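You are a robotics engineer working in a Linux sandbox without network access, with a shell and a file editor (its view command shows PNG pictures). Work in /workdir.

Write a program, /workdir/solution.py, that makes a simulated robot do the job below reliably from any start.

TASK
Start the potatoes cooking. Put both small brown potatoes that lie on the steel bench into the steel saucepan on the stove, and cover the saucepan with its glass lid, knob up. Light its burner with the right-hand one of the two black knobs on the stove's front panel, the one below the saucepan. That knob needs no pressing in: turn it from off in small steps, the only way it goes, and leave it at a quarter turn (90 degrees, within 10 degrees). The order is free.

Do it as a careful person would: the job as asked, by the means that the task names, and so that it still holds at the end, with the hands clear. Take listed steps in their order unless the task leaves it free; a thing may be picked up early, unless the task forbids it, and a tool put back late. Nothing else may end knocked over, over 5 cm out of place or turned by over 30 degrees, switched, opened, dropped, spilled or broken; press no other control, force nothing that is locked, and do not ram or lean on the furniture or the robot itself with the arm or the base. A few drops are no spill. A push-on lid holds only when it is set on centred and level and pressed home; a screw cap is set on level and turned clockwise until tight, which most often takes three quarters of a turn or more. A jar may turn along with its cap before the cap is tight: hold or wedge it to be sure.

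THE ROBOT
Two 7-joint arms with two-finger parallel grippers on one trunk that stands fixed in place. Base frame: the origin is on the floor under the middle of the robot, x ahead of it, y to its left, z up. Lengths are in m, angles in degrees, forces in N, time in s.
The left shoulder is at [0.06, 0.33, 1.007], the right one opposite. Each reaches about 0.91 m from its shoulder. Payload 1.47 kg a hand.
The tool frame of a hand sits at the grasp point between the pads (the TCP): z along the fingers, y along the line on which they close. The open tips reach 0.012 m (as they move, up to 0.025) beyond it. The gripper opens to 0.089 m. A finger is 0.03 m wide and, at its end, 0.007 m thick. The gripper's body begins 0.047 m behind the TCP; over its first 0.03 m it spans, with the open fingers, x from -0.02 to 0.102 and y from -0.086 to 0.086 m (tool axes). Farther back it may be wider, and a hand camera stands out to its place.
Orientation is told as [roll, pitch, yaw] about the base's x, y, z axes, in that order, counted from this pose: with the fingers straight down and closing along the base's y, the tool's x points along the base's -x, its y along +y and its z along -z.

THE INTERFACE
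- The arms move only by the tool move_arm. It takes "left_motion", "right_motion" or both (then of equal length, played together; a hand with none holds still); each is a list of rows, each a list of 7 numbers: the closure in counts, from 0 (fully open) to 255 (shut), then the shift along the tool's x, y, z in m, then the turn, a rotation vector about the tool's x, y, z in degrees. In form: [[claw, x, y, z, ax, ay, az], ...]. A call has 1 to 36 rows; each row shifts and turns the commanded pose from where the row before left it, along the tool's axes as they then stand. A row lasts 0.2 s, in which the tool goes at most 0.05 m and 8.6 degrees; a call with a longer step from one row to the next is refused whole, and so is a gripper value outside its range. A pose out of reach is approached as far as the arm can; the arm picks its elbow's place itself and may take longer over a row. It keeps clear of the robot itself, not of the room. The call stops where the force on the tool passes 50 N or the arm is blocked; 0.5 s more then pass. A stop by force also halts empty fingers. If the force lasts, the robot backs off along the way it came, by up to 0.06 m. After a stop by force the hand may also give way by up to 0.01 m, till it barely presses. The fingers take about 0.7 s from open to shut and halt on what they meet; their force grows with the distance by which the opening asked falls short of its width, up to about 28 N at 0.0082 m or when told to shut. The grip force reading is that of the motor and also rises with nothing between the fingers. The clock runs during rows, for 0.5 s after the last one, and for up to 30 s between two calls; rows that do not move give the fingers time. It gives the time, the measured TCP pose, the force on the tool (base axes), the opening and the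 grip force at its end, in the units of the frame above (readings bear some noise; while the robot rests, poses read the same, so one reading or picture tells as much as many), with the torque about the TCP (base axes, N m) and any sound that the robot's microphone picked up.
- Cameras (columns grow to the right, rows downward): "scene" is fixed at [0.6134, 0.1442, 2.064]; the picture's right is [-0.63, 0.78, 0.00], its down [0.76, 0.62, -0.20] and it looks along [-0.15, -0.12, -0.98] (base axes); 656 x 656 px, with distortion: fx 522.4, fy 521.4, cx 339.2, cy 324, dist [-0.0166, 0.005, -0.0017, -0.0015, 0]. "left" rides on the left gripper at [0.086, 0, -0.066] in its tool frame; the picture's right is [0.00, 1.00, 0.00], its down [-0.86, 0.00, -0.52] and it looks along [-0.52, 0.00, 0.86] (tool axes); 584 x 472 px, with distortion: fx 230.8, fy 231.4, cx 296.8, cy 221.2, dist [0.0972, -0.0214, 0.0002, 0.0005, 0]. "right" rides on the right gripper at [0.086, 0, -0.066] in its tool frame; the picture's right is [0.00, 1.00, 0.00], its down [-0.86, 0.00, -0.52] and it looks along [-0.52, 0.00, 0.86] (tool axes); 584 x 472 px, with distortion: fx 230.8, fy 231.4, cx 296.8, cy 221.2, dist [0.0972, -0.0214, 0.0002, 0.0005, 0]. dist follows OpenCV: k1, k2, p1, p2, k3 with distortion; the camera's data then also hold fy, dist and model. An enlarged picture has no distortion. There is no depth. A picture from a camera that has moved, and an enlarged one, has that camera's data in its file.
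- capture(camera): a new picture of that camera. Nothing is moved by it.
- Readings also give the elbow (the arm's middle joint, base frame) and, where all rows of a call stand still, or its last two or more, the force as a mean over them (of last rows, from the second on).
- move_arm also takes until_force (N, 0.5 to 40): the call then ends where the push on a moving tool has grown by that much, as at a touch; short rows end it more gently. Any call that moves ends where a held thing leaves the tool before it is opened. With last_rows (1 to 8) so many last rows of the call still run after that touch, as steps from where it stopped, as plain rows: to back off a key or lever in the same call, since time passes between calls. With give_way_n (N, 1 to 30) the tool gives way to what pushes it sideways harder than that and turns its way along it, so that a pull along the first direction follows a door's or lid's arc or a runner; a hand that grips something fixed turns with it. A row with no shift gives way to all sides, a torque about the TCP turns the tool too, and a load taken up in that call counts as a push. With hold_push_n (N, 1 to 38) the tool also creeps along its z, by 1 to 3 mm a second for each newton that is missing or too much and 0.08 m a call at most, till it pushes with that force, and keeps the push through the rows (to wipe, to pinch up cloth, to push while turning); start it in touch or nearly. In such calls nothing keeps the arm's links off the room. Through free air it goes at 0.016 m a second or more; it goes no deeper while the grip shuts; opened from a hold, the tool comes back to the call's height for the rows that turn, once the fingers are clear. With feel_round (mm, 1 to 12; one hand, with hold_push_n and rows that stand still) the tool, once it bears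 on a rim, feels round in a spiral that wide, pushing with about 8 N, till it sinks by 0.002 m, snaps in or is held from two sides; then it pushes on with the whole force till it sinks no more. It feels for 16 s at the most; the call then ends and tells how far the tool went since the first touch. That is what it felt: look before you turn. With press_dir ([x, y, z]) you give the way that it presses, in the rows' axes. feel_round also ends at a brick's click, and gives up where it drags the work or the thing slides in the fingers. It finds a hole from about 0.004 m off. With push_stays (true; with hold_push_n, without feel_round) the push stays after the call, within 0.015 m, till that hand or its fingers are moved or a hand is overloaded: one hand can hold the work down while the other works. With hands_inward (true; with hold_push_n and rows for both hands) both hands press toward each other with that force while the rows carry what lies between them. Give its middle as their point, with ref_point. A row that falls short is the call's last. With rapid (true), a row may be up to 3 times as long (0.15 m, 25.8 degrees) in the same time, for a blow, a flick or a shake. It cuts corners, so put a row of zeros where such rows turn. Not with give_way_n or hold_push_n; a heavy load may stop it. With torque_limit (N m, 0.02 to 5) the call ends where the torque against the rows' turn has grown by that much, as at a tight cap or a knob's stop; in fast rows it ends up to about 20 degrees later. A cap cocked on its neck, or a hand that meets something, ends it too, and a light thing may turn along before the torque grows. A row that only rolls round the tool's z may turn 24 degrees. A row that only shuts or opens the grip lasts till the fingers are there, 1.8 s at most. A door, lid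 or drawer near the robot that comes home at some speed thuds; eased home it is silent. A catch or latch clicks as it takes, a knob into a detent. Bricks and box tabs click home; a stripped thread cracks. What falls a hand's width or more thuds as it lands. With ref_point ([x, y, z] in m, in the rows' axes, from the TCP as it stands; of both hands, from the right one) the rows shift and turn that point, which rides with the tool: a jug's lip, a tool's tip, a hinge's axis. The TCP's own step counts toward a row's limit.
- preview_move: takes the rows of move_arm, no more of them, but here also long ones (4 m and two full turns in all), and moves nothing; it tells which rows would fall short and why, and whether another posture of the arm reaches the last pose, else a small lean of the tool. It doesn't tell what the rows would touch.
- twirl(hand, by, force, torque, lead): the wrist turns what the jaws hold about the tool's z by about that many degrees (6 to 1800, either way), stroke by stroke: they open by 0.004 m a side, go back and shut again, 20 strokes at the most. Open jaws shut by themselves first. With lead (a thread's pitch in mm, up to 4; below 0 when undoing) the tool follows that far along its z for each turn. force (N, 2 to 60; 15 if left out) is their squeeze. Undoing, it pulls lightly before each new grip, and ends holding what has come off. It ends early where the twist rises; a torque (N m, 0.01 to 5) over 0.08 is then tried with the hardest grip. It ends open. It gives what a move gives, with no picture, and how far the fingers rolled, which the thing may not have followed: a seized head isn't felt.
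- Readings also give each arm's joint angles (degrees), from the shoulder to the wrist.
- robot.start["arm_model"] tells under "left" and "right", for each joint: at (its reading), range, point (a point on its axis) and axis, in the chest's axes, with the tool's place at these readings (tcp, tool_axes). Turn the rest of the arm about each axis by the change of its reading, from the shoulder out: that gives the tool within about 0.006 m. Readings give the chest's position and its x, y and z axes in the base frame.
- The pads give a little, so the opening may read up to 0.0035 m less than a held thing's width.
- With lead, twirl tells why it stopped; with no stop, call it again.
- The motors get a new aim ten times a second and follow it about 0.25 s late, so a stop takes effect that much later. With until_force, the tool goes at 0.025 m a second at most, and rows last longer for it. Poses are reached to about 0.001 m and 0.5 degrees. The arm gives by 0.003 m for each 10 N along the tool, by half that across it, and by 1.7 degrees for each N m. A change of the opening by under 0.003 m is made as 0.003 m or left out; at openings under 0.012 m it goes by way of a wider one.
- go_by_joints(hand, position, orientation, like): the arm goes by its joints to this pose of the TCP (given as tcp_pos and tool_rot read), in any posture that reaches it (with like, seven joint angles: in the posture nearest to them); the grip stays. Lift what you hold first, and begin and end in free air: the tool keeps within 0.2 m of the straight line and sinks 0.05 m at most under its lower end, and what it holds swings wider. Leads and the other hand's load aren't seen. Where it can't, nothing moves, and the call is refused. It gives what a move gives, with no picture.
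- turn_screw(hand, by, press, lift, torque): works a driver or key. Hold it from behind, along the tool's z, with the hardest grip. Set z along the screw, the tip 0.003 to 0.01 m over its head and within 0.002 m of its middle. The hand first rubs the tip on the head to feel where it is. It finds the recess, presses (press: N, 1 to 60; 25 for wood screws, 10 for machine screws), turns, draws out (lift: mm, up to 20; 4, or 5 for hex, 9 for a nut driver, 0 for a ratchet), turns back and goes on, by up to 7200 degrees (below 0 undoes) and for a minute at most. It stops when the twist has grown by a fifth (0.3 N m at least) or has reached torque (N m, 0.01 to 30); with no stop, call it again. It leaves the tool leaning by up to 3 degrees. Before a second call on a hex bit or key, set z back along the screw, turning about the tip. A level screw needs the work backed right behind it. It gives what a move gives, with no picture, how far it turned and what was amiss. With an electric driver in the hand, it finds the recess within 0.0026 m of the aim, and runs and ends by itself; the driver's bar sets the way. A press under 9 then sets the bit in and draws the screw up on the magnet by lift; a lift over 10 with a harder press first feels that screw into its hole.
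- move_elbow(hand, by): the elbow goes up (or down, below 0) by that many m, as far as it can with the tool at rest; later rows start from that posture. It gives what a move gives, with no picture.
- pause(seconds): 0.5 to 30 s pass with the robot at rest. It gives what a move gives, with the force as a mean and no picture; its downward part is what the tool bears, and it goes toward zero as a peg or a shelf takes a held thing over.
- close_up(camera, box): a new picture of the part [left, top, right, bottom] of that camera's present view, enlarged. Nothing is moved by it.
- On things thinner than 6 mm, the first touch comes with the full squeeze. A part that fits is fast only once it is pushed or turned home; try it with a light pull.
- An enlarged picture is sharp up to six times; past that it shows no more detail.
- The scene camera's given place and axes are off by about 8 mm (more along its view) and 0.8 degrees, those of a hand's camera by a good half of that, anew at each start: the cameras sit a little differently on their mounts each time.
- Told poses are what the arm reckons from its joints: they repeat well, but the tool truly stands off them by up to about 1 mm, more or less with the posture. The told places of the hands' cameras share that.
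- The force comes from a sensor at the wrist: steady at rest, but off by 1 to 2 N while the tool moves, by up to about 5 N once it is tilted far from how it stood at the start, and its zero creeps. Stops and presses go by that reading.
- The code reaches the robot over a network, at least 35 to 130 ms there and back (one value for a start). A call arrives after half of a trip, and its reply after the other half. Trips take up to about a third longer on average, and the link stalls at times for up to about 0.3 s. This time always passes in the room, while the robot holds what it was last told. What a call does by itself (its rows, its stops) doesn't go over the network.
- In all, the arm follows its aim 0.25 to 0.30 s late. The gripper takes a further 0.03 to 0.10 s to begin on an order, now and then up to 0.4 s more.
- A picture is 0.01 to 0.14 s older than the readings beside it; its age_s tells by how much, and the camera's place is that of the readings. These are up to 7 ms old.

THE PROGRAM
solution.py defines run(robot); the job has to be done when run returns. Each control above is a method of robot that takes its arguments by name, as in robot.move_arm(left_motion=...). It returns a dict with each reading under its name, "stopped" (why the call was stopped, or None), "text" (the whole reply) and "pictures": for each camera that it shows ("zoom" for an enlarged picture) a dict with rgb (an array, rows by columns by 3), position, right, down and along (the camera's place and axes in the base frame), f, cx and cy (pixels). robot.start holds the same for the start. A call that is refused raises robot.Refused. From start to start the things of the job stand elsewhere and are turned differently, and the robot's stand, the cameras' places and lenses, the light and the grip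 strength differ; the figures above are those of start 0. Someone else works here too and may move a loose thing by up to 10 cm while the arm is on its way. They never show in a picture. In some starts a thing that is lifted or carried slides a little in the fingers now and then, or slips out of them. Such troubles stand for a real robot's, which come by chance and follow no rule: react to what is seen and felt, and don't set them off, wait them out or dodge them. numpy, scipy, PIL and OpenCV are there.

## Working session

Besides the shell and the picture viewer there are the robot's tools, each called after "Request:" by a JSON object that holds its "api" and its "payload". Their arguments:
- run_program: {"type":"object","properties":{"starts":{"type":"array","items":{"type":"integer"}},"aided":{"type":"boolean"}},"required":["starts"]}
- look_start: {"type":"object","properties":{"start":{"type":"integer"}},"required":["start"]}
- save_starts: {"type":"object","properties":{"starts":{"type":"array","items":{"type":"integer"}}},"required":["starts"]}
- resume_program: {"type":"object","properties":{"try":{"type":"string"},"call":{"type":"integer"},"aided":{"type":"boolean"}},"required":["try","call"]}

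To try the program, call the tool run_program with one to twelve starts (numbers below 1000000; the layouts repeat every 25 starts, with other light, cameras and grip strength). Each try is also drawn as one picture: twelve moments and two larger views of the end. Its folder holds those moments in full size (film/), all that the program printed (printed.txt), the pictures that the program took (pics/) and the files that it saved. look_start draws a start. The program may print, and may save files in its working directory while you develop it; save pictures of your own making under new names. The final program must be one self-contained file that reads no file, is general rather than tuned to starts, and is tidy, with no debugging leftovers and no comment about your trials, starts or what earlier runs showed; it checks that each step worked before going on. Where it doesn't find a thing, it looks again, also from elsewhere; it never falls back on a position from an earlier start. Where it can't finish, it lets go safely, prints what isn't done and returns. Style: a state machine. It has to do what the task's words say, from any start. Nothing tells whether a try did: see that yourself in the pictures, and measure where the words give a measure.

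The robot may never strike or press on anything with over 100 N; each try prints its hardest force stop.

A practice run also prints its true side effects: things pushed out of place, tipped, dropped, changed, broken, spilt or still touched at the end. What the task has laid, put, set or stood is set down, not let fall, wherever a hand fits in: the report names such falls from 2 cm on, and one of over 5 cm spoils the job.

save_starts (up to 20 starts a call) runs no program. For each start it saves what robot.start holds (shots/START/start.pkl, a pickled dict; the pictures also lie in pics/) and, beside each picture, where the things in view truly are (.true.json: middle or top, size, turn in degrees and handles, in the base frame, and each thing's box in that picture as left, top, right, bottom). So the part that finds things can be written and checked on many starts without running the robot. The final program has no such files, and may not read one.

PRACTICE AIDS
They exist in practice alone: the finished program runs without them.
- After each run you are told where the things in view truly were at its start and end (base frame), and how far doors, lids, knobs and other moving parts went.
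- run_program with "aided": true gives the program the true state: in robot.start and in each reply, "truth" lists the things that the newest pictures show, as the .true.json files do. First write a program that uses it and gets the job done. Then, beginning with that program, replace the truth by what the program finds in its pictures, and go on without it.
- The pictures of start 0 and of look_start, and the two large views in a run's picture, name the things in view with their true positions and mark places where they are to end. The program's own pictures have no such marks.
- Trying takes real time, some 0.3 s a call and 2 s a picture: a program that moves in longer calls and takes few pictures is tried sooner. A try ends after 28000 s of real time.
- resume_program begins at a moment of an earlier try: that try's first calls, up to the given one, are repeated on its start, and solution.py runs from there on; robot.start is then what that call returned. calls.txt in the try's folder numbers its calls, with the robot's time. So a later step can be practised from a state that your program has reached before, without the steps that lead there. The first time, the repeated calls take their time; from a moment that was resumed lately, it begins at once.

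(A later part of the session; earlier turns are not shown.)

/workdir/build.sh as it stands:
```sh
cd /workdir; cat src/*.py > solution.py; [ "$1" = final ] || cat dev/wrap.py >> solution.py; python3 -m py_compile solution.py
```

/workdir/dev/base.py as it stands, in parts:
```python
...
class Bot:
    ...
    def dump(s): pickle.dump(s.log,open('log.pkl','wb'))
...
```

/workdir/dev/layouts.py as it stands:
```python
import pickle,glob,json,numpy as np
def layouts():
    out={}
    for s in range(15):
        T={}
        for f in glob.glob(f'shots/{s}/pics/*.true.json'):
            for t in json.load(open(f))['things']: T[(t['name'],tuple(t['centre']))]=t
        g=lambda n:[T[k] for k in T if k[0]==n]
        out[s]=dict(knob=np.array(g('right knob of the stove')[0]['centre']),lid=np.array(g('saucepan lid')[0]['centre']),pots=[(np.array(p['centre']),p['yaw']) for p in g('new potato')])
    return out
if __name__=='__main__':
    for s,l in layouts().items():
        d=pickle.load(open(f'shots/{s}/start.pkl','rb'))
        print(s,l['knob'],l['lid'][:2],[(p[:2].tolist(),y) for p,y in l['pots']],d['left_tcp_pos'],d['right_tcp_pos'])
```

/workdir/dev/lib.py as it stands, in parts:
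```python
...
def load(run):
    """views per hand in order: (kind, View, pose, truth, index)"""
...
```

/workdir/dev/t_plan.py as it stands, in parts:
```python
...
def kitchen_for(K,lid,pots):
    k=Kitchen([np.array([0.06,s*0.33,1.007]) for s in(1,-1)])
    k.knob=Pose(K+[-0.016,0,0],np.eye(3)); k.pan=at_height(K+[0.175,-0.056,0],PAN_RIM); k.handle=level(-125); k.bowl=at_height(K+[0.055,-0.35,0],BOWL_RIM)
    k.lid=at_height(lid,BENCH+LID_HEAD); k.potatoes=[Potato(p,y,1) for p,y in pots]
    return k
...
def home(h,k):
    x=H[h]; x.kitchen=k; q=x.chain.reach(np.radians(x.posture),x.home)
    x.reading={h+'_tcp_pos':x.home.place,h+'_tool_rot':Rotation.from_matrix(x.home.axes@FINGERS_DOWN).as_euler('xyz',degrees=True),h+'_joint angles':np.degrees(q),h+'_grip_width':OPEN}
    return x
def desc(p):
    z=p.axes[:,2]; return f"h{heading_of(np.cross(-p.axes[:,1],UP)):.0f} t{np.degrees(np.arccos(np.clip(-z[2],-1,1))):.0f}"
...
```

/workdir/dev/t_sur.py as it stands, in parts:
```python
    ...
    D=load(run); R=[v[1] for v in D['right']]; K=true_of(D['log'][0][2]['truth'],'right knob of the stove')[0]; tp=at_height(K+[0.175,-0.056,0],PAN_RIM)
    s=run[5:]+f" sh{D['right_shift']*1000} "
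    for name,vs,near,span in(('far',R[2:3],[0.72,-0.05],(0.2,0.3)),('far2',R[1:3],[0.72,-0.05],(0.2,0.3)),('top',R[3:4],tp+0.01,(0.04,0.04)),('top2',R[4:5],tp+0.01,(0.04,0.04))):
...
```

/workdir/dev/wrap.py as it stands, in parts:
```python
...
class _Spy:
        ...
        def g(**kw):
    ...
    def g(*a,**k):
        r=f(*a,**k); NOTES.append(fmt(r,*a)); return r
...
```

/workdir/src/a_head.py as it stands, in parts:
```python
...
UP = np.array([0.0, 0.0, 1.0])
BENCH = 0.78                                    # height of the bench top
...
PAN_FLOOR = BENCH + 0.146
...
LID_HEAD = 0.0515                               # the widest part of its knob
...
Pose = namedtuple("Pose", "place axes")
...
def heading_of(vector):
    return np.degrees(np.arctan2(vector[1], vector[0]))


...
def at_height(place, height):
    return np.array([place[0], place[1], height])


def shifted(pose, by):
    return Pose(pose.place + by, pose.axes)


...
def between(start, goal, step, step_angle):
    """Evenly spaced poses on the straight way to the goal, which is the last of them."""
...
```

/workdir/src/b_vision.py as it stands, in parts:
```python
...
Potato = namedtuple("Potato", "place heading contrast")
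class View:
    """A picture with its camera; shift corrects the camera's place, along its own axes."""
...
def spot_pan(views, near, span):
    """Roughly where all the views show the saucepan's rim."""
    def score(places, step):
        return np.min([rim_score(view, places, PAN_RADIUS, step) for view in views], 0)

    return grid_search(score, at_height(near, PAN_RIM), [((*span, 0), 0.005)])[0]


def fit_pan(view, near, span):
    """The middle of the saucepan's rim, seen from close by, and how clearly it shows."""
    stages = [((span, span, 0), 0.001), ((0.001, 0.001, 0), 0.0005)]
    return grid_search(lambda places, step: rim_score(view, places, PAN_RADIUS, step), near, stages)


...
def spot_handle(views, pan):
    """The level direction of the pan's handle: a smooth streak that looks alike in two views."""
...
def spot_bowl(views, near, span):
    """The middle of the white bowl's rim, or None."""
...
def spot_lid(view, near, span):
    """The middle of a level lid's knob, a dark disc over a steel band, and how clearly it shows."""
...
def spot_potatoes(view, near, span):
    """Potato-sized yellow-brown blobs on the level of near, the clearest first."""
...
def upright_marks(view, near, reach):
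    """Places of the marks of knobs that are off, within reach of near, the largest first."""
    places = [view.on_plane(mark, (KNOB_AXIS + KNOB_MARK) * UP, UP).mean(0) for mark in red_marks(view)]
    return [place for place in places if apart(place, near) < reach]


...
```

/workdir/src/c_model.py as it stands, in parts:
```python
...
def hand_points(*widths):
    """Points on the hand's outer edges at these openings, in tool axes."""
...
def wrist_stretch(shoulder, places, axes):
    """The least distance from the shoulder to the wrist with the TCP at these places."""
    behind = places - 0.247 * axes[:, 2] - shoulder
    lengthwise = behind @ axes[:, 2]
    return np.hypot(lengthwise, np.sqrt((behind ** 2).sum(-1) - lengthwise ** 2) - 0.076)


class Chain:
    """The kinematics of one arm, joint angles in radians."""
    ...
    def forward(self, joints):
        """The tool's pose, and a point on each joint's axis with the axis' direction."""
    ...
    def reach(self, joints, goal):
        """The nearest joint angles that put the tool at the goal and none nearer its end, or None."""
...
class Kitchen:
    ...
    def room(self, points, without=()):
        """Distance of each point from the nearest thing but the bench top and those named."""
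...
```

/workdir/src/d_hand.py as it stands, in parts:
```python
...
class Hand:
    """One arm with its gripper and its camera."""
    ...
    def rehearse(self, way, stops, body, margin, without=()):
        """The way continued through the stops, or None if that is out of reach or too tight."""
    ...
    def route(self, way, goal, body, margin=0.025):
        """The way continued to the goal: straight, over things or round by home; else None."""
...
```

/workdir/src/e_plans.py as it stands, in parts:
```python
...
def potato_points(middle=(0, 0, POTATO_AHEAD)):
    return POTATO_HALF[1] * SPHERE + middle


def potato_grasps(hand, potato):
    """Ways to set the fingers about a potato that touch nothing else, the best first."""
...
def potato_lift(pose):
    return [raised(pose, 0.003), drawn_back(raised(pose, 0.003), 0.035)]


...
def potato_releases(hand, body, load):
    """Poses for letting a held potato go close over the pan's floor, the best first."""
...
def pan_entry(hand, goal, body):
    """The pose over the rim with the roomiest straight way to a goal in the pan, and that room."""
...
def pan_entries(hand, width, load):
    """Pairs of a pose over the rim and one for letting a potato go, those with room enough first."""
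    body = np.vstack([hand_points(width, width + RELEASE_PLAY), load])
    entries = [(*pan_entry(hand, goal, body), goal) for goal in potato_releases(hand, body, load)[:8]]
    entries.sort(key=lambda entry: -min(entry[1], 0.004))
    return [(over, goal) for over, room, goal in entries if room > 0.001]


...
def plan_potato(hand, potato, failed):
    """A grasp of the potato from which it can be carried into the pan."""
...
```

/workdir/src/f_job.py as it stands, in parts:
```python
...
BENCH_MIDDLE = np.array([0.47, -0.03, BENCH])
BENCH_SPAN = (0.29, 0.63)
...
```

View /workdir/v/s22.png

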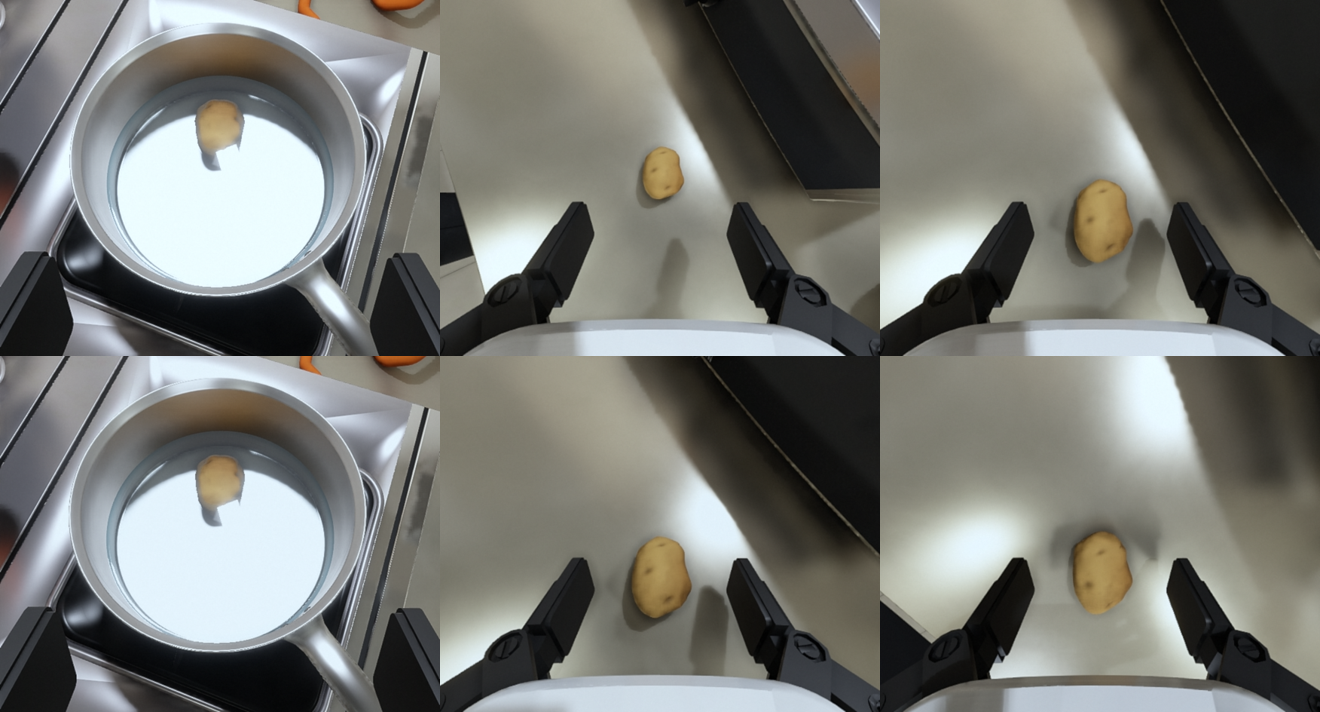

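```bash
cd /workdir && nproc && cat > dev/t_inpan.py <<'E'
exec(open('dev/t_plan.py').read().split("if __name__")[0])
K=np.array([float(sys.argv[1]),float(sys.argv[2]),.832])
for off in [(0,0)]+[(r*np.cos(a),r*np.sin(a)) for r in (0.025,0.05) for a in np.radians(np.arange(0,360,30))]:
    k=kitchen_for(K,K+[-.183,.285,0],[(at_height(K+[-.102,-.135,0],.796),61)]); R=home('right',k)
    k.in_pan=[Potato(at_height(k.pan+[*off,0],PAN_FLOOR+.016),0,1)]
    t0=time.time()
    body=np.vstack([hand_points(.04,.05),potato_points()])
    rel=potato_releases(R,body,potato_points())
    ent=[(*pan_entry(R,g,body),g) for g in rel[:8]]
    s=' '.join(f'{desc(g)}:{r*1000:.0f}/{wrist_stretch(R.chain.shoulder,*o):.3f}' for o,r,g in ent)
    t1=time.time()
    try: g=plan_potato(R,k.potatoes[0],[]); r=desc(g.pose)+(' SHALLOW' if g.shallow else '')
    except Trouble: r='FAIL'
    print(K[:2],np.array(off),len(rel),s,'|',r,f'{time.time()-t1:.0f}s',flush=True)
E
export OMP_NUM_THREADS=1 OPENBLAS_NUM_THREADS=1
(timeout 560 python3 dev/t_inpan.py 0.625 0.0 > v/ip_a.txt 2>&1 &) ; timeout 560 python3 dev/t_inpan.py 0.625 0.05 > v/ip_b.txt 2>&1; cat v/ip_a.txt v/ip_b.txt
```

```text
2
[0.625 0.   ] [0 0] 90 h20 t34:6/0.636 h0 t34:7/0.638 h15 t34:9/0.638 h26 t34:9/0.639 h40 t34:7/0.638 h-5 t34:8/0.640 h46 t34:7/0.639 h-25 t34:9/0.637 | h61 t15 10s
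[0.625 0.   ] [0.025 0.   ] 90 h66 t34:8/0.640 h90 t34:8/0.639 h40 t40:6/0.633 h64 t40:5/0.635 h-10 t34:9/0.616 h88 t40:5/0.632 h-12 t27:7/0.638 h40 t34:8/0.637 | h61 t15 12s
[0.625 0.   ] [0.022 0.012] 90 h-50 t34:8/0.639 h0 t40:5/0.630 h-25 t34:9/0.637 h26 t34:9/0.599 h-24 t40:5/0.631 h52 t27:6/0.638 h0 t34:8/0.639 h50 t34:10/0.613 | h61 t0 8s
[0.625 0.   ] [0.013 0.022] 90 h-50 t34:8/0.639 h-25 t34:9/0.637 h-24 t40:5/0.631 h0 t40:5/0.624 h-47 t40:6/0.627 h0 t34:8/0.639 h50 t34:9/0.631 h-30 t34:9/0.639 | h61 t15 8s
[0.625 0.   ] [0.    0.025] 90 h-25 t34:9/0.638 h-50 t34:9/0.638 h-30 t34:9/0.640 h0 t34:8/0.639 h-5 t34:8/0.636 h50 t34:10/0.630 h0 t40:6/0.628 h20 t34:6/0.639 | h61 t15 8s
[0.625 0.   ] [-0.012  0.022] 90 h0 t34:8/0.639 h20 t34:8/0.637 h15 t34:9/0.634 h-25 t34:9/0.638 h-5 t34:9/0.633 h-50 t34:9/0.638 h-30 t34:9/0.638 h-10 t34:9/0.637 | h61 t15 8s
[0.625 0.   ] [-0.022  0.012] 90 h20 t34:8/0.637 h0 t34:8/0.639 h40 t34:8/0.638 h26 t34:9/0.622 h15 t34:9/0.618 h-25 t34:9/0.638 h-5 t34:9/0.633 h-50 t34:9/0.638 | h61 t15 9s
[0.625 0.   ] [-0.025  0.   ] 90 h20 t34:8/0.637 h0 t34:8/0.639 h40 t34:8/0.638 h26 t34:9/0.622 h15 t34:9/0.618 h66 t34:9/0.639 h-25 t34:9/0.638 h46 t34:9/0.630 | h61 t15 8s
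[0.625 0.   ] [-0.022 -0.013] 90 h20 t34:8/0.637 h0 t34:8/0.639 h40 t34:8/0.638 h26 t34:9/0.622 h15 t34:9/0.618 h66 t34:9/0.639 h-25 t34:9/0.638 h46 t34:9/0.630 | h61 t15 8s
[0.625 0.   ] [-0.013 -0.022] 90 h20 t34:8/0.637 h0 t34:8/0.639 h40 t34:8/0.638 h26 t34:9/0.622 h15 t34:9/0.618 h66 t34:9/0.639 h46 t34:9/0.630 h-5 t34:9/0.637 | h61 t15 9s
[0.625 0.   ] [-0.    -0.025] 90 h20 t34:8/0.637 h40 t34:8/0.638 h26 t34:9/0.622 h66 t34:9/0.639 h46 t34:9/0.630 h50 t34:10/0.634 h70 t34:9/0.636 h90 t34:9/0.640 | h61 t0 9s
[0.625 0.   ] [ 0.013 -0.022] 90 h66 t34:9/0.639 h40 t34:8/0.638 h46 t34:9/0.636 h70 t34:10/0.638 h90 t34:9/0.640 h-10 t34:9/0.625 h20 t34:6/0.636 h50 t34:8/0.638 | h61 t15 7s
[0.625 0.   ] [ 0.022 -0.013] 90 h90 t34:8/0.639 h66 t34:9/0.637 h40 t40:6/0.625 h70 t34:7/0.638 h64 t40:5/0.631 h46 t34:7/0.639 h-10 t34:9/0.630 h88 t40:7/0.628 | h61 t15 8s
[0.625 0.   ] [0.05 0.  ] 90 h90 t34:8/0.639 h52 t27:6/0.639 h-12 t27:6/0.639 h-32 t27:5/0.638 h88 t40:6/0.630 h72 t27:4/0.638 h40 t34:7/0.607 h-7 t27:6/0.635 | h61 t15 8s
[0.625 0.   ] [0.043 0.025] 90 h72 t27:5/0.639 h52 t27:6/0.639 h-12 t27:6/0.639 h-50 t34:8/0.639 h-32 t27:4/0.638 h28 t27:6/0.638 h48 t27:6/0.639 h68 t27:2/0.639 | h61 t0 9s
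[0.625 0.   ] [0.025 0.043] 90 h-50 t34:9/0.638 h-25 t34:9/0.640 h-30 t34:9/0.639 h72 t27:4/0.638 h26 t34:9/0.624 h-24 t40:5/0.628 h52 t27:6/0.639 h50 t34:7/0.619 | h61 t15 8s
[0.625 0.   ] [0.   0.05] 90 h0 t34:8/0.639 h26 t34:9/0.622 h-25 t34:9/0.638 h-5 t34:9/0.633 h50 t34:9/0.640 h-50 t34:9/0.638 h-30 t34:9/0.635 h-10 t34:10/0.628 | h61 t15 8s
[0.625 0.   ] [-0.025  0.043] 90 h20 t34:8/0.637 h0 t34:8/0.639 h26 t34:9/0.622 h15 t34:9/0.618 h66 t34:9/0.638 h-25 t34:9/0.638 h46 t34:9/0.630 h-5 t34:9/0.633 | h61 t15 9s
[0.625 0.   ] [-0.043  0.025] 90 h20 t34:8/0.637 h0 t34:8/0.639 h40 t34:8/0.638 h26 t34:9/0.622 h15 t34:9/0.618 h66 t34:9/0.639 h-25 t34:9/0.638 h46 t34:9/0.630 | h61 t15 9s
[0.625 0.   ] [-0.05  0.  ] 90 h20 t34:8/0.637 h0 t34:8/0.639 h40 t34:8/0.638 h26 t34:9/0.622 h15 t34:9/0.618 h66 t34:9/0.639 h-25 t34:9/0.638 h46 t34:9/0.630 | h61 t15 9s
[0.625 0.   ] [-0.043 -0.025] 90 h20 t34:8/0.637 h0 t34:8/0.639 h40 t34:8/0.638 h26 t34:9/0.622 h15 t34:9/0.618 h66 t34:9/0.639 h-25 t34:9/0.638 h46 t34:9/0.630 | h61 t15 9s
[0.625 0.   ] [-0.025 -0.043] 90 h20 t34:8/0.637 h0 t34:8/0.639 h40 t34:8/0.638 h26 t34:9/0.622 h15 t34:9/0.618 h66 t34:9/0.639 h-25 t34:9/0.638 h46 t34:9/0.630 | h61 t15 9s
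[0.625 0.   ] [-0.   -0.05] 90 h20 t34:8/0.637 h0 t34:8/0.639 h40 t34:8/0.638 h26 t34:9/0.622 h15 t34:9/0.618 h66 t34:9/0.639 h-25 t34:9/0.638 h46 t34:9/0.630 | h61 t15 9s
[0.625 0.05 ] [0 0] 75 h24 t40:6/0.626 h67 t40:5/0.638 h-20 t40:5/0.636 h47 t40:5/0.634 h-0 t40:5/0.638 h4 t40:5/0.639 h44 t40:4/0.639 h27 t40:5/0.639 | h61 t15 8s
[0.625 0.05 ] [0.025 0.   ] 75 h67 t40:5/0.638 h91 t40:6/0.639 h24 t40:6/0.638 h47 t40:5/0.634 h-4 t40:6/0.615 h71 t40:6/0.638 h44 t40:4/0.639 h-20 t40:5/0.639 | h61 t15 10s
[0.625 0.05 ] [0.022 0.012] 75 h-20 t40:5/0.639 h-44 t40:6/0.639 h24 t40:5/0.638 h67 t40:5/0.638 h-4 t27:2/0.638 h-0 t40:5/0.639 h4 t40:5/0.640 h-26 t34:7/0.638 | h61 t15 6s
[0.625 0.05 ] [0.013 0.022] 75 h-20 t40:5/0.640 h-44 t40:6/0.639 h-0 t40:5/0.634 h24 t40:7/0.639 h-24 t40:5/0.637 h4 t40:5/0.639 h51 t40:5/0.623 h-26 t34:6/0.638 | h61 t15 7s
[0.625 0.05 ] [0.    0.025] 75 h-20 t40:5/0.640 h-0 t40:5/0.634 h24 t40:7/0.637 h-24 t40:6/0.636 h-44 t40:6/0.640 h4 t40:5/0.639 h-26 t34:6/0.638 h51 t40:5/0.625 | h61 t15 7s
[0.625 0.05 ] [-0.012  0.022] 75 h-26 t34:7/0.638 h24 t40:6/0.626 h-20 t40:5/0.640 h-0 t40:5/0.631 h-24 t40:6/0.627 h-44 t40:6/0.640 h4 t40:5/0.639 h-4 t40:6/0.636 | h61 t15 8s
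[0.625 0.05 ] [-0.022  0.012] 75 h-26 t34:7/0.638 h24 t40:6/0.626 h-20 t40:5/0.640 h47 t40:5/0.629 h-0 t40:5/0.631 h27 t40:5/0.639 h-24 t40:6/0.627 h-44 t40:6/0.640 | h61 t15 8s
[0.625 0.05 ] [-0.025  0.   ] 75 h-26 t34:6/0.638 h24 t40:6/0.626 h67 t40:5/0.638 h-20 t40:5/0.640 h47 t40:5/0.631 h-0 t40:5/0.631 h27 t40:5/0.639 h-24 t40:6/0.627 | h61 t15 8s
[0.625 0.05 ] [-0.022 -0.013] 75 h24 t40:6/0.626 h67 t40:5/0.638 h-20 t40:5/0.640 h47 t40:5/0.631 h-0 t40:5/0.631 h71 t40:7/0.627 h27 t40:5/0.639 h-24 t40:6/0.627 | h61 t15 7s
[0.625 0.05 ] [-0.013 -0.022] 75 h24 t40:6/0.626 h73 t34:5/0.640 h67 t40:5/0.638 h-20 t40:5/0.640 h47 t40:5/0.631 h-0 t40:5/0.631 h71 t40:7/0.627 h27 t40:5/0.639 | h61 t15 7s
[0.625 0.05 ] [-0.    -0.025] 75 h24 t40:6/0.626 h73 t34:5/0.640 h67 t40:5/0.638 h47 t40:5/0.631 h71 t40:7/0.627 h27 t40:5/0.639 h91 t40:6/0.638 h4 t40:5/0.639 | h61 t15 7s
[0.625 0.05 ] [ 0.013 -0.022] 75 h24 t40:6/0.626 h67 t40:5/0.638 h47 t40:5/0.631 h71 t40:7/0.627 h91 t40:6/0.638 h73 t34:5/0.640 h44 t40:4/0.637 h51 t40:6/0.640 | h61 t15 7s
[0.625 0.05 ] [ 0.022 -0.013] 75 h67 t40:5/0.638 h91 t40:6/0.638 h47 t40:5/0.629 h71 t40:6/0.633 h24 t40:7/0.637 h44 t40:4/0.639 h-4 t40:5/0.624 h-24 t40:5/0.628 | h61 t15 8s
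[0.625 0.05 ] [0.05 0.  ] 75 h91 t40:6/0.638 h67 t40:5/0.638 h-4 t27:2/0.638 h71 t40:6/0.630 h16 t27:3/0.639 h-26 t34:7/0.638 h73 t34:7/0.640 h51 t27:0/0.639 | h61 t15 9s
[0.625 0.05 ] [0.043 0.025] 75 h-4 t27:2/0.638 h-44 t40:6/0.639 h16 t27:3/0.639 h-26 t34:6/0.639 h73 t34:6/0.640 h51 t27:1/0.639 h24 t27:1/0.637 h91 t40:5/0.638 | h61 t15 8s
[0.625 0.05 ] [0.025 0.043] 75 h-20 t40:5/0.640 h-44 t40:6/0.640 h-24 t40:5/0.625 h27 t40:5/0.627 h-26 t34:6/0.639 h-4 t27:2/0.638 h16 t27:3/0.639 h-0 t40:5/0.634 | h61 t15 8s
[0.625 0.05 ] [0.   0.05] 75 h-26 t34:7/0.638 h-20 t40:5/0.640 h-0 t40:5/0.631 h27 t40:5/0.639 h47 t40:5/0.627 h-24 t40:6/0.627 h-44 t40:6/0.640 h4 t40:5/0.639 | h61 t15 8s
[0.625 0.05 ] [-0.025  0.043] 75 h-26 t34:7/0.638 h24 t40:6/0.626 h73 t34:6/0.640 h-20 t40:5/0.640 h47 t40:5/0.630 h-0 t40:5/0.631 h71 t40:7/0.627 h27 t40:5/0.639 | h61 t15 8s
[0.625 0.05 ] [-0.043  0.025] 75 h-26 t34:7/0.638 h24 t40:6/0.626 h73 t34:6/0.640 h67 t40:5/0.638 h-20 t40:5/0.640 h47 t40:5/0.631 h-0 t40:5/0.631 h27 t40:5/0.639 | h61 t15 8s
[0.625 0.05 ] [-0.05  0.  ] 75 h-26 t34:7/0.638 h24 t40:6/0.626 h73 t34:6/0.640 h67 t40:5/0.638 h-20 t40:5/0.640 h47 t40:5/0.631 h-0 t40:5/0.631 h71 t40:7/0.627 | h61 t15 8s
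[0.625 0.05 ] [-0.043 -0.025] 75 h-26 t34:7/0.638 h24 t40:6/0.626 h73 t34:6/0.640 h67 t40:5/0.638 h-20 t40:5/0.640 h47 t40:5/0.631 h-0 t40:5/0.631 h71 t40:7/0.627 | h61 t15 8s
[0.625 0.05 ] [-0.025 -0.043] 75 h-26 t34:7/0.638 h24 t40:6/0.626 h73 t34:6/0.640 h67 t40:5/0.638 h-20 t40:5/0.640 h47 t40:5/0.631 h-0 t40:5/0.631 h71 t40:7/0.627 | h61 t15 8s
[0.625 0.05 ] [-0.   -0.05] 75 h-26 t34:7/0.638 h24 t40:6/0.626 h73 t34:6/0.640 h67 t40:5/0.638 h-20 t40:5/0.638 h47 t40:5/0.631 h-0 t40:5/0.633 h71 t40:7/0.627 | h61 t15 8s
[0.625 0.05 ] [ 0.025 -0.043] 75 h24 t40:6/0.626 h73 t34:6/0.640 h67 t40:5/0.638 h47 t40:5/0.631 h-0 t40:5/0.633 h71 t40:7/0.627 h27 t40:5/0.639 h91 t40:6/0.638 | h61 t15 8s
[0.625 0.05 ] [ 0.043 -0.025] 75 h67 t40:5/0.638 h47 t40:5/0.629 h71 t40:7/0.627 h91 t40:6/0.638 h44 t40:5/0.638 h73 t34:6/0.640 h20 t40:4/0.632 h-0 t40:5/0.623 | h61 t15 11s
```

```bash
cd /workdir && cat runs/021_start22/pics/006_right.json | head -c 900; echo; cat > solution.py <<'E'
import pickle
def run(robot):
    pickle.dump(robot.start, open('at.pkl','wb'))
    print(robot.start['text'])
E
```

```text
{"position": [0.4722, -0.1416, 1.2467], "right": [0.3407, -0.9401, 0.0028], "down": [-0.9289, -0.3371, -0.1532], "along": [0.1449, 0.0495, -0.9883], "f": 230.8, "cx": 296.8, "cy": 221.2, "fy": 231.4, "dist": [0.0972, -0.0214, 0.0002, 0.0005, 0], "model": "radial", "age_s": 0.038}
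```

Request:
{"api": "resume_program", "payload": {"try": "021_start22", "call": 35, "aided": true}}

```text
start 22: the program ran to its end; ended at 79 s after 0 calls; force stops 0; side effects: none; picture: runs/023_start22/film.png
truly, at the start (base frame, m): new potato middle [0.523, -0.135, 0.796], turned -103.0 degrees; saucepan middle [0.752, -0.124, 0.967], turned -125.0 degrees; new potato middle [0.443, -0.295, 0.796], turned 177.0 degrees; saucepan lid middle [0.442, 0.285, 0.809], turned 13.0 degrees; right knob of the stove middle [0.625, 0.0, 0.832], turned to 0.0 degrees (shut 0.0, open 160.0)
truly, at the end (base frame, m): new potato middle [0.523, -0.135, 0.796], turned -103.0 degrees; saucepan middle [0.752, -0.124, 0.967], turned -125.0 degrees; new potato middle [0.837, -0.042, 0.942], turned -159.0 degrees; saucepan lid middle [0.442, 0.285, 0.809], turned 13.0 degrees; right knob of the stove middle [0.625, 0.0, 0.832], turned to 0.0 degrees (shut 0.0, open 160.0); left knob of the stove middle [0.625, 0.29, 0.832], turned to 0.0 degrees (shut 0.0, open 160.0); wooden wok spatula middle [0.746, 0.239, 0.998], turned -106.0 degrees; right pan support middle [0.8, -0.056, 0.898], turned -90.0 degrees; chip of garlic middle [0.649, -0.349, 0.794], turned -61.0 degrees; piece of spring onion middle [0.665, -0.339, 0.797], turned 53.0 degrees
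truly, parts that move: right knob of the stove turns from 0 (shut) to 160 (open) degrees: 0 at the start, 0 to 0 on the way, 0 at the end; left knob of the stove turns from 0 (shut) to 160 (open) degrees: 0 at the start, 0 to 0 on the way, 0 at the end; top drawer slides from 0 (shut) to 475 (open) mm: 0 at the start, 0 to 0 on the way, 0 at the end
time_s: 79.2
left_tcp_pos: [0.3798, 0.4001, 1.1704]
left_tool_rot: [0.0, 24.9, -180.0]
left_force: [0.2, -0.2, 0.1]
left_torque: [0.03, 0.01, -0.01]
left_grip_width: 0.0889
left_gripper_force: 0.1
left_joint angles: [2.3, -47.3, -10.6, 129.6, -5.3, 72.4, -6.2]
left_elbow: [-0.12, 0.3471, 1.2429]
right_tcp_pos: [0.4493, -0.15, 1.1407]
right_tool_rot: [0.1, 40.3, -159.9]
right_force: [-0.7, -0.1, -0.2]
right_torque: [0.02, -0.16, -0.06]
right_grip_width: 0.0889
right_gripper_force: 0.0
right_joint angles: [64.8, -44.1, -27.9, 136.6, -41.1, 49.1, 35.1]
right_elbow: [0.0099, -0.495, 1.2503]
right joints allow a turn about the tool's z of: [210.0, -230.0]
chest position: [0.0002, -0.0001, 1.0068]
chest axes: [[1.0, 0.0, 0.0], [0.0, 1.0, 0.0], [0.0, 0.0, 1.0]]
```

Request:
{"api": "resume_program", "payload": {"try": "021_start22", "call": 43, "aided": true}}

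```text
start 22: the program ran to its end; ended at 119 s after 0 calls; force stops 0; side effects: potato is still touched; picture: runs/024_start22/film.png
truly, at the start (base frame, m): new potato middle [0.523, -0.135, 0.796], turned -103.0 degrees; saucepan middle [0.752, -0.124, 0.967], turned -125.0 degrees; new potato middle [0.443, -0.295, 0.796], turned 177.0 degrees; saucepan lid middle [0.442, 0.285, 0.809], turned 13.0 degrees; right knob of the stove middle [0.625, 0.0, 0.832], turned to 0.0 degrees (shut 0.0, open 160.0)
truly, at the end (base frame, m): new potato middle [0.511, -0.154, 0.826], turned -105.0 degrees; saucepan middle [0.752, -0.124, 0.967], turned -125.0 degrees; new potato middle [0.837, -0.042, 0.942], turned -159.0 degrees; saucepan lid middle [0.442, 0.285, 0.809], turned 13.0 degrees; right knob of the stove middle [0.625, 0.0, 0.832], turned to 0.0 degrees (shut 0.0, open 160.0); chip of garlic middle [0.649, -0.349, 0.794], turned -61.0 degrees; piece of spring onion middle [0.665, -0.339, 0.797], turned 53.0 degrees; piece of spring onion middle [0.682, -0.322, 0.792], turned 40.0 degrees; chip of garlic middle [0.657, -0.353, 0.79], turned -94.0 degrees; white bowl with a dark rim middle [0.68, -0.35, 0.81], turned -90.0 degrees; piece of spring onion middle [0.701, -0.327, 0.793], turned 90.0 degrees; chip of garlic middle [0.695, -0.343, 0.797], turned 15.0 degrees; chip of garlic middle [0.68, -0.36, 0.797], turned -135.0 degrees; piece of spring onion middle [0.666, -0.378, 0.794], turned 126.0 degrees; chip of garlic middle [0.711, -0.341, 0.795], turned -121.0 degrees; piece of spring onion middle [0.694, -0.359, 0.792], turned 138.0 degrees
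truly, parts that move: right knob of the stove turns from 0 (shut) to 160 (open) degrees: 0 at the start, 0 to 0 on the way, 0 at the end; left knob of the stove turns from 0 (shut) to 160 (open) degrees: 0 at the start, 0 to 0 on the way, 0 at the end
time_s: 119.3
left_tcp_pos: [0.3797, 0.4, 1.1704]
left_tool_rot: [0.0, 24.9, -180.0]
left_force: [0.0, -0.4, 0.2]
left_torque: [0.06, -0.01, 0.01]
left_grip_width: 0.0889
left_gripper_force: 0.1
left_joint angles: [2.3, -47.4, -10.6, 129.6, -5.3, 72.4, -6.2]
left_elbow: [-0.12, 0.3471, 1.2429]
right_tcp_pos: [0.5086, -0.1611, 0.8421]
right_tool_rot: [-0.1, 40.0, -115.3]
right_force: [-0.7, 0.6, -0.4]
right_torque: [-0.02, -0.19, -0.08]
right_grip_width: 0.0403
right_gripper_force: 26.9
right_joint angles: [106.6, -53.5, -104.3, 141.5, -57.7, 14.8, -21.3]
right_elbow: [0.1779, -0.549, 1.1713]
right joints allow a turn about the tool's z of: [290.0, -160.0]
chest position: [0.0002, -0.0001, 1.0068]
chest axes: [[1.0, 0.0, 0.0], [0.0, 1.0, 0.0], [0.0, 0.0, 1.0]]
```

```bash
cd /workdir && sh build.sh final && cmp solution.py dev/final_v1.py && ls -d runs/02[2-9]*
```

```text
runs/022_start22
runs/023_start22
runs/024_start22
```

```bash
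cd /workdir && cat > dev/t_22.py <<'E'
exec(open('dev/t_plan.py').read().split("if __name__")[0])
from PIL import Image
def pic(n):
    p=json.load(open(f'runs/021_start22/pics/{n}.json')); p['rgb']=np.array(Image.open(f'runs/021_start22/pics/{n}.png').convert('RGB')); return p
D=load('runs/022_start22'); sh=D['right_shift']; print(sh)
V=lambda n: View(pic(n),sh)
views=[V('006_right'),V('009_right'),V('011_right')]
rough=spot_pan(views[1:],(0.72,-0.05),(0.2,0.3)); pan,c=fit_pan(V('014_right'),rough,0.03); print(pan,c)
handle=spot_handle(views[:2],pan); print(heading_of(handle)); bowl=spot_bowl(views,pan+(-.1,-.3,0),(.2,.2)); print(bowl)
for n in('019_zoom','020_zoom'): print(upright_marks(V(n),pan+(-.2,.2,0),.4))
floor=at_height(pan,PAN_FLOOR+.016)
inp=spot_potatoes(V('043_zoom'),floor,(.11,.11)); print(inp)
pots=spot_potatoes(V('045_right'),BENCH_MIDDLE+.016*UP,BENCH_SPAN); print(pots)
print(spot_lid(V('045_right'),at_height(BENCH_MIDDLE,BENCH+LID_HEAD),BENCH_SPAN))
K=np.array([.625,0,.832])
k=kitchen_for(K,K+[-.183,.285,0],[]); k.pan=pan;k.handle=handle;k.bowl=bowl;k.in_pan=inp;k.potatoes=pots
R=Hand(type('R',(),{'start':D['log'][0][2]}),'right',k)
R.reading=pickle.load(open('runs/023_start22/at.pkl','rb'))
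ent=pan_entries(R,.04,potato_points())
print([(desc(g),g.place,round(float(wrist_stretch(R.chain.shoulder,*o)),3)) for o,g in ent])
t0=time.time(); g=plan_potato(R,pots[0],[]); print(desc(g.pose),g.shallow,time.time()-t0)
def why(way,stops,body,margin,without=()):
    pose,joints=way.stops[-1],way.joints
    for i,stop in enumerate(stops):
        for pose in between(pose,stop,0.015,6):
            j=R.chain.reach(joints,pose)
            if j is None: return f'stop{i} IK {pose.place} {np.degrees(joints).round()}'
            joints=j
            if R.room(pose,body,without)<margin: return f'stop{i} room {R.room(pose,body,without):.3f} {pose.place}'
            balls,radii=R.chain.balls(joints); gaps=np.minimum(k.room(balls),balls[:,2]-BENCH)
            if (gaps<radii).any(): return f'stop{i} balls {(gaps-radii)} {pose.place} {np.degrees(joints).round()}'
    return 'ok'
def report(way,ent,body):
  for over,goal in ent:
    knob,points=k.knob,body@over.axes.T
    beyond=((over.place+points-knob.place)@knob.axes[:,0])[points[:,2]<0.06].max()
    front=shifted(over,-(beyond+0.02)*knob.axes[:,0])
    foot=Pose(at_height(front.place,max(BENCH+0.04-points[:,2].min(),way.stops[-1].place[2])),over.axes)
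    w=R.route(way,foot,body,0.015)
    print(desc(goal),foot.place,'route',w and len(w.stops), why(way,[foot],body,0.005) if not w else why(w,[front,over],body,.01))
R.reading=pickle.load(open('runs/024_start22/at.pkl','rb')); k.potatoes=[]; R.load=potato_points((0.0,0,0.011))
ent=pan_entries(R,R.width,R.load); report(R.here,ent,R.body())
E
python3 dev/t_22.py
```

```text
[ 0.002 -0.001 -0.002]
[ 0.8   -0.056  1.012] 0.6025416
-123.00000000000001
[ 0.68  -0.35   0.839]
[array([0.611, 0.292, 0.843])]
[array([0.609, 0.   , 0.843])]
[Potato(place=array([ 0.846, -0.037,  0.942]), heading=np.float64(-179.69970051872355), contrast=np.float32(0.5611207))]Traceback (most recent call last):
  File "/workdir/dev/t_22.py", line 13, in <module>
    pots=spot_potatoes(V('045_right'),BENCH_MIDDLE+.016*UP,BENCH_SPAN); print(pots)
                                      ^^^^^^^^^^^^
NameError: name 'BENCH_MIDDLE' is not defined
```

```bash
cd /workdir && sed -i "1a exec(open('src/f_job.py').read())" dev/t_22.py && python3 dev/t_22.py
```

```text
[ 0.002 -0.001 -0.002]
[ 0.8   -0.056  1.012] 0.6025416
-123.00000000000001
[ 0.68  -0.35   0.839]
[array([0.611, 0.292, 0.843])]
[array([0.609, 0.   , 0.843])]
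[Potato(place=array([ 0.846, -0.037,  0.942]), heading=np.float64(-179.69970051872355), contrast=np.float32(0.5611207))]
[Potato(place=array([ 0.524, -0.135,  0.796]), heading=np.float64(61.96382361154272), contrast=np.float32(0.54592437))]
(array([0.446, 0.286, 0.832]), np.float32(0.8487552))
[('h52 t27', array([ 0.81 , -0.082,  0.967]), 0.639), ('h-11 t27', array([ 0.793, -0.03 ,  0.967]), 0.639), ('h48 t27', array([ 0.804, -0.071,  0.969]), 0.639), ('h-7 t27', array([ 0.792, -0.041,  0.969]), 0.64), ('h13 t27', array([ 0.789, -0.044,  0.969]), 0.639), ('h-31 t27', array([ 0.8  , -0.029,  0.967]), 0.638), ('h72 t27', array([ 0.812, -0.067,  0.967]), 0.638), ('h68 t27', array([ 0.809, -0.068,  0.969]), 0.639)]
h62 t50 False 42.64706754684448
h72 t27 [ 0.55  -0.084  0.856] route 2 stop1 IK [ 0.778 -0.084  1.063] [ 169.  -50. -118.   58.  -51.   67.  -37.]
h52 t27 [ 0.55  -0.103  0.856] route 2 stop1 IK [ 0.762 -0.103  1.063] [ 169.  -44. -123.   64.  -53.   68.  -14.]
h-11 t27 [ 0.561 -0.031  0.856] route 2 stop1 IK [ 0.736 -0.031  1.063] [ 170.  -43. -125.   66.  -33.   60.   53.]
h28 t27 [ 0.554 -0.1    0.854] route 2 stop1 IK [ 0.761 -0.1    1.061] [ 170.  -42. -126.   65.  -50.   66.   11.]
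h48 t27 [ 0.551 -0.099  0.854] route 2 stop1 IK [ 0.782 -0.099  1.061] [ 168.  -48. -123.   59.  -46.   64.  -14.]
h-31 t27 [ 0.553 -0.036  0.856] route 4 stop1 IK [ 0.728 -0.036  1.063] [ 169.  -40. -122.   70.  -44.   61.   80.]
h-27 t27 [ 0.554 -0.019  0.854] route 4 ok
h68 t27 [ 0.541 -0.104  0.854] route 2 stop1 IK [ 0.788 -0.104  1.061] [ 166.  -55. -113.   51.  -45.   69.  -38.]
```

```bash
cd /workdir && cat >> dev/t_22.py <<'E'
print(np.degrees(R.chain.limits))
R.reading=pickle.load(open('runs/023_start22/at.pkl','rb')); R.load=R.load[:0]
k.potatoes=pots; ent=pan_entries(R,.04,potato_points()); carrying=np.vstack([hand_points(0.04),potato_points()])
for g in potato_grasps(R,pots[0])[:3]:
    k.potatoes=pots; body=hand_points(g.opening)
    way=R.route(R.here,g.hover,body); way=R.rehearse(way,[g.pose],body,.001,[id(pots[0])]); k.potatoes=[]
    way=R.rehearse(way,potato_lift(g.pose),hand_points(.04),.001)
    print('GRASP',desc(g.pose),way and np.degrees(way.joints).round())
    if way: report(way,ent,carrying)
E
python3 dev/t_22.py | tail -32
cat > solution.py <<'E'
def run(robot):
    for by in (0.05,0.1,0.2):
        r=robot.move_elbow(hand='right',by=by)
        print({k:r[k] for k in r if k.startswith('right') or k in('time_s','stopped')}); print(r['text'].split('\n')[0], r['text'].split('\n')[-1])
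E
```

```text
h-31 t27 [ 0.553 -0.036  0.856] route 4 stop1 IK [ 0.728 -0.036  1.063] [ 169.  -40. -122.   70.  -44.   61.   80.]
h-27 t27 [ 0.554 -0.019  0.854] route 4 ok
h68 t27 [ 0.541 -0.104  0.854] route 2 stop1 IK [ 0.788 -0.104  1.061] [ 166.  -55. -113.   51.  -45.   69.  -38.]
[[-175. -116. -175.   -3. -175.  -95. -175.]
 [ 175.  118.  175.  181.  175.  178.  175.]]
GRASP h62 t15 [ 125.  -31. -106.  130.  -36.   34.  -19.]
h52 t27 [ 0.55  -0.096  0.855] route 6 stop1 IK [ 0.759 -0.096  1.063] [ 170.  -42. -125.   65.  -51.   67.  -14.]
h-11 t27 [ 0.561 -0.03   0.855] route 6 stop1 IK [ 0.736 -0.03   1.063] [ 170.  -43. -125.   66.  -33.   60.   53.]
h48 t27 [ 0.551 -0.099  0.854] route 6 stop1 IK [ 0.783 -0.099  1.061] [ 170.  -46. -126.   59.  -42.   63.  -15.]
h-7 t27 [ 0.561 -0.027  0.854] route 8 stop1 IK [ 0.726 -0.027  1.061] [ 170.  -41. -122.   70.  -46.   61.   56.]
h13 t27 [ 0.56  -0.037  0.854] route 6 stop1 IK [ 0.738 -0.037  1.061] [ 169.  -42. -125.   66.  -32.   60.   27.]
h-31 t27 [ 0.554 -0.036  0.855] route 8 stop1 IK [ 0.728 -0.036  1.063] [ 169.  -41. -122.   70.  -45.   61.   80.]
h72 t27 [ 0.55  -0.109  0.855] route 6 stop1 IK [ 0.798 -0.109  1.063] [ 171.  -51. -124.   52.  -46.   67.  -42.]
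h68 t27 [ 0.542 -0.103  0.854] route 6 stop1 IK [ 0.788 -0.103  1.061] [ 168.  -53. -119.   52.  -40.   68.  -40.]
GRASP h62 t0 [ 148.  -28. -120.  118.  -31.   52.  -17.]
h52 t27 [ 0.55  -0.096  0.855] route 6 stop1 IK [ 0.759 -0.096  1.063] [ 171.  -42. -126.   65.  -50.   67.  -14.]
h-11 t27 [ 0.561 -0.03   0.855] route 6 stop1 IK [ 0.736 -0.03   1.063] [ 170.  -43. -125.   66.  -33.   60.   53.]
h48 t27 [ 0.551 -0.099  0.854] route 6 stop1 IK [ 0.783 -0.099  1.061] [ 169.  -47. -125.   59.  -43.   64.  -15.]
h-7 t27 [ 0.561 -0.027  0.854] route 8 stop1 IK [ 0.726 -0.027  1.061] [ 170.  -42. -121.   70.  -46.   62.   56.]
h13 t27 [ 0.56  -0.037  0.854] route 6 stop1 IK [ 0.738 -0.037  1.061] [ 169.  -43. -124.   66.  -34.   60.   28.]
h-31 t27 [ 0.554 -0.036  0.855] route 8 stop1 IK [ 0.728 -0.036  1.063] [ 169.  -41. -122.   70.  -44.   61.   80.]
h72 t27 [ 0.55  -0.109  0.855] route 6 stop1 IK [ 0.784 -0.109  1.063] [ 168.  -46. -126.   59.  -42.   63.  -41.]
h68 t27 [ 0.542 -0.103  0.854] route 6 stop1 IK [ 0.788 -0.103  1.061] [ 168.  -51. -122.   52.  -37.   67.  -41.]
GRASP h52 t15 [ 128.  -25. -109.  132.  -31.   30.  -11.]
h52 t27 [ 0.55  -0.096  0.855] route 6 stop1 IK [ 0.759 -0.096  1.063] [ 171.  -42. -126.   65.  -50.   67.  -14.]
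h-11 t27 [ 0.561 -0.03   0.855] route 6 stop1 IK [ 0.736 -0.03   1.063] [ 170.  -43. -125.   66.  -33.   60.   53.]
h48 t27 [ 0.551 -0.099  0.854] route 6 stop1 IK [ 0.783 -0.099  1.061] [ 169.  -47. -125.   59.  -43.   64.  -15.]
h-7 t27 [ 0.561 -0.027  0.854] route 8 stop1 IK [ 0.726 -0.027  1.061] [ 170.  -41. -122.   70.  -46.   61.   56.]
h13 t27 [ 0.56  -0.037  0.854] route 6 stop1 IK [ 0.738 -0.037  1.061] [ 169.  -43. -124.   66.  -33.   60.   27.]
h-31 t27 [ 0.554 -0.036  0.855] route 8 stop1 IK [ 0.728 -0.036  1.063] [ 169.  -41. -122.   70.  -45.   61.   80.]
h72 t27 [ 0.55  -0.109  0.855] route 6 stop1 IK [ 0.784 -0.109  1.063] [ 168.  -46. -124.   59.  -43.   64.  -41.]
h68 t27 [ 0.542 -0.103  0.854] route 6 stop1 IK [ 0.788 -0.103  1.061] [ 168.  -52. -120.   52.  -39.   67.  -40.]
```

Request:
{"api": "resume_program", "payload": {"try": "021_start22", "call": 43, "aided": true}}

```text
start 22: the program ran to its end; ended at 124 s after 3 calls; force stops 0; side effects: potato is still touched; picture: runs/025_start22/film.png
truly, at the start (base frame, m): new potato middle [0.523, -0.135, 0.796], turned -103.0 degrees; saucepan middle [0.752, -0.124, 0.967], turned -125.0 degrees; new potato middle [0.443, -0.295, 0.796], turned 177.0 degrees; saucepan lid middle [0.442, 0.285, 0.809], turned 13.0 degrees; right knob of the stove middle [0.625, 0.0, 0.832], turned to 0.0 degrees (shut 0.0, open 160.0)
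truly, at the end (base frame, m): new potato middle [0.512, -0.154, 0.826], turned -105.0 degrees; saucepan middle [0.752, -0.124, 0.967], turned -125.0 degrees; new potato middle [0.837, -0.042, 0.942], turned -159.0 degrees; saucepan lid middle [0.442, 0.285, 0.809], turned 13.0 degrees; right knob of the stove middle [0.625, 0.0, 0.832], turned to 0.0 degrees (shut 0.0, open 160.0); chip of garlic middle [0.649, -0.349, 0.794], turned -61.0 degrees; piece of spring onion middle [0.665, -0.339, 0.797], turned 53.0 degrees; piece of spring onion middle [0.682, -0.322, 0.792], turned 40.0 degrees; chip of garlic middle [0.657, -0.353, 0.79], turned -94.0 degrees; white bowl with a dark rim middle [0.68, -0.35, 0.81], turned -90.0 degrees; piece of spring onion middle [0.701, -0.327, 0.793], turned 90.0 degrees; chip of garlic middle [0.695, -0.343, 0.797], turned 15.0 degrees; chip of garlic middle [0.68, -0.36, 0.797], turned -135.0 degrees; piece of spring onion middle [0.666, -0.378, 0.794], turned 126.0 degrees; chip of garlic middle [0.711, -0.341, 0.795], turned -121.0 degrees; piece of spring onion middle [0.694, -0.359, 0.792], turned 138.0 degrees
truly, parts that move: right knob of the stove turns from 0 (shut) to 160 (open) degrees: 0 at the start, 0 to 0 on the way, 0 at the end
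{'stopped': None, 'time_s': 120.6, 'right_tcp_pos': [0.509, -0.1611, 0.842], 'right_tool_rot': [-0.1, 40.0, -115.3], 'right_force': [-0.7, 0.4, -0.8], 'right_torque': [0.02, -0.2, -0.08], 'right_grip_width': 0.0403, 'right_gripper_force': 26.3, 'right_joint angles': [109.3, -42.4, -104.7, 145.1, -28.8, 7.0, -42.6], 'right_elbow': [0.1759, -0.509, 1.214]}
time_s: 120.6 chest axes: [[1.0, 0.0, 0.0], [0.0, 1.0, 0.0], [0.0, 0.0, 1.0]]
{'stopped': None, 'time_s': 123.1, 'right_tcp_pos': [0.5097, -0.1615, 0.842], 'right_tool_rot': [0.0, 40.0, -115.2], 'right_force': [-0.7, 0.4, -0.5], 'right_torque': [0.01, -0.19, -0.07], 'right_grip_width': 0.0403, 'right_gripper_force': 26.7, 'right_joint angles': [147.7, -9.0, -133.3, 139.3, 72.7, 25.2, -117.4], 'right_elbow': [0.149, -0.3409, 1.2909], 'right hand out of reach, approached as far as the arm can': 'row 1'}
time_s: 123.1 chest axes: [[1.0, 0.0, 0.0], [0.0, 1.0, 0.0], [0.0, 0.0, 1.0]]
{'stopped': None, 'time_s': 123.9, 'right_tcp_pos': [0.5096, -0.1618, 0.8417], 'right_tool_rot': [-0.1, 40.0, -115.3], 'right_force': [-0.4, 0.1, -0.8], 'right_torque': [0.06, -0.17, -0.03], 'right_grip_width': 0.0403, 'right_gripper_force': 27.3, 'right_joint angles': [147.6, -9.1, -133.2, 139.3, 72.5, 25.2, -117.3], 'right_elbow': [0.15, -0.3421, 1.291], 'right hand out of reach, approached as far as the arm can': 'row 1'}
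time_s: 123.9 chest axes: [[1.0, 0.0, 0.0], [0.0, 1.0, 0.0], [0.0, 0.0, 1.0]]
```

```bash
cd /workdir && sh build.sh final && cmp solution.py dev/final_v1.py && echo restored
```

```text
restored
```

```bash
cd /workdir && ls runs/*/log.pkl | wc -l && ls dev && cat > dev/t_null.py <<'E'
exec(open('dev/lib.py').read())
import os
if not os.path.exists('dev/moves.pkl'):
    out=[]
    for f in sorted(glob.glob('runs/01[0-9]*/log.pkl')+glob.glob('runs/022*/log.pkl')):
        log=pickle.load(open(f,'rb')); st=log[0][2]
        if 'arm_model' not in st: continue
        last=st
        for i,(n,kw,rep) in enumerate(log[1:],1):
            if n=='move_arm' and not rep['stopped'] and 'until_force' not in kw:
                h='left' if 'left_motion' in kw else 'right'; rows=kw[h+'_motion']
                if len(rows)>=5: out.append(dict(f=f,i=i,h=h,model=st['arm_model'][h],chest=st['chest position'],q0=last[h+'_joint angles'],q1=rep[h+'_joint angles'],rows=rows))
            if 'left_tcp_pos' in rep: last=rep
    pickle.dump(out,open('dev/moves.pkl','wb'))
M=pickle.load(open('dev/moves.pkl','rb')); print(len(M))
def sim(m,reach):
    c=Chain(m['model'],np.array(m['chest'])); q=np.radians(m['q0']); p=c.forward(q)[0]
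    for r in m['rows']:
        g=Pose(p.place+p.axes@np.array(r[1:4]),p.axes@Rotation.from_rotvec(r[4:],degrees=True).as_matrix())
        for s in between(p,g,.015,6):
            q=reach(c,q,s)
            if q is None: return None
        p=g
    return np.degrees(q)
if __name__=='__main__':
    E=[]
    for m in M[::3]:
        q=sim(m,Chain.reach); e=999 if q is None else abs(q-m['q1']).max(); E.append(e)
        if e>40: print(m['f'][5:16],m['i'],m['h'],len(m['rows']),np.round(m['q0']),np.round(m['q1']),None if q is None else q.round())
    print(np.percentile(E,[50,75,90,95,99]),len(E))
E
python3 dev/t_null.py | tail -60
```

```text
65
arm3.py
base.py
e1.py
e2.py
e3.py
e4.py
e5.py
ed.py
final_v1.py
geo.py
inject_a.py
inject_b.py
inject_c.py
kin.py
layouts.py
lib.py
m1.py
m2.py
m3.py
m4.py
m5.py
m6.py
m7.py
mont.py
pic.py
resume_a.py
s.py
src_012
t_22.py
t_aim.py
t_cal.py
t_cal2.py
t_clear.py
t_hd.py
t_home.py
t_inpan.py
t_left.py
t_lid.py
t_lid2.py
t_lid3.py
t_lidplan.py
t_low.py
t_low2.py
t_mc.py
t_mv.py
t_pan2.py
t_pan3.py
t_pan4.py
t_pan5.py
t_pan6.py
t_plan.py
t_pot.py
t_rel.py
t_rim.py
t_sur.py
t_vis.py
wrap.py
1861
011_start14 29 right 31 [146. -19. -98. 140. -22.  27. -22.] [ 68.  34. -54.  79.  33.  55.  16.] [ 169.  -37. -119.   79.  -43.   58.   56.]
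012_start30 10 right 9 [ 67. -60. -50. 136. -43.  29.   2.] [ 149.  -12. -120.  106.  -37.   21.   32.] [ 88.  14. -66. 107.  20.  17.  -7.]
012_start39 30 right 31 [145. -22. -98. 140. -26.  28. -21.] [ 70.  35. -55.  78.  34.  55.  16.] [ 170.  -38. -118.   77.  -45.   59.   57.]
017_start55 10 right 9 [ 68. -60. -50. 136. -43.  30.   1.] [ 150.  -12. -121.  106.  -38.   21.   33.] [ 89.  14. -66. 108.  20.  17.  -7.]
018_start56 103 left 24 [ 76. -39. -74. 162.  14.   7. -76.] [ -6. -11.  47. 125.  -9.  20.  24.] [-63.  20. 113. 120. -59.  35.  57.]
019_start54 112 left 10 [  9. -48.   0. 140.   1.  54.  -1.] [  15.  -15.    7.  158. -108.   30.  136.] [-50. -46.  83. 170.  -3. -17.  62.]
[0.8 1.3 2.1 2.9 8.1] 621
```

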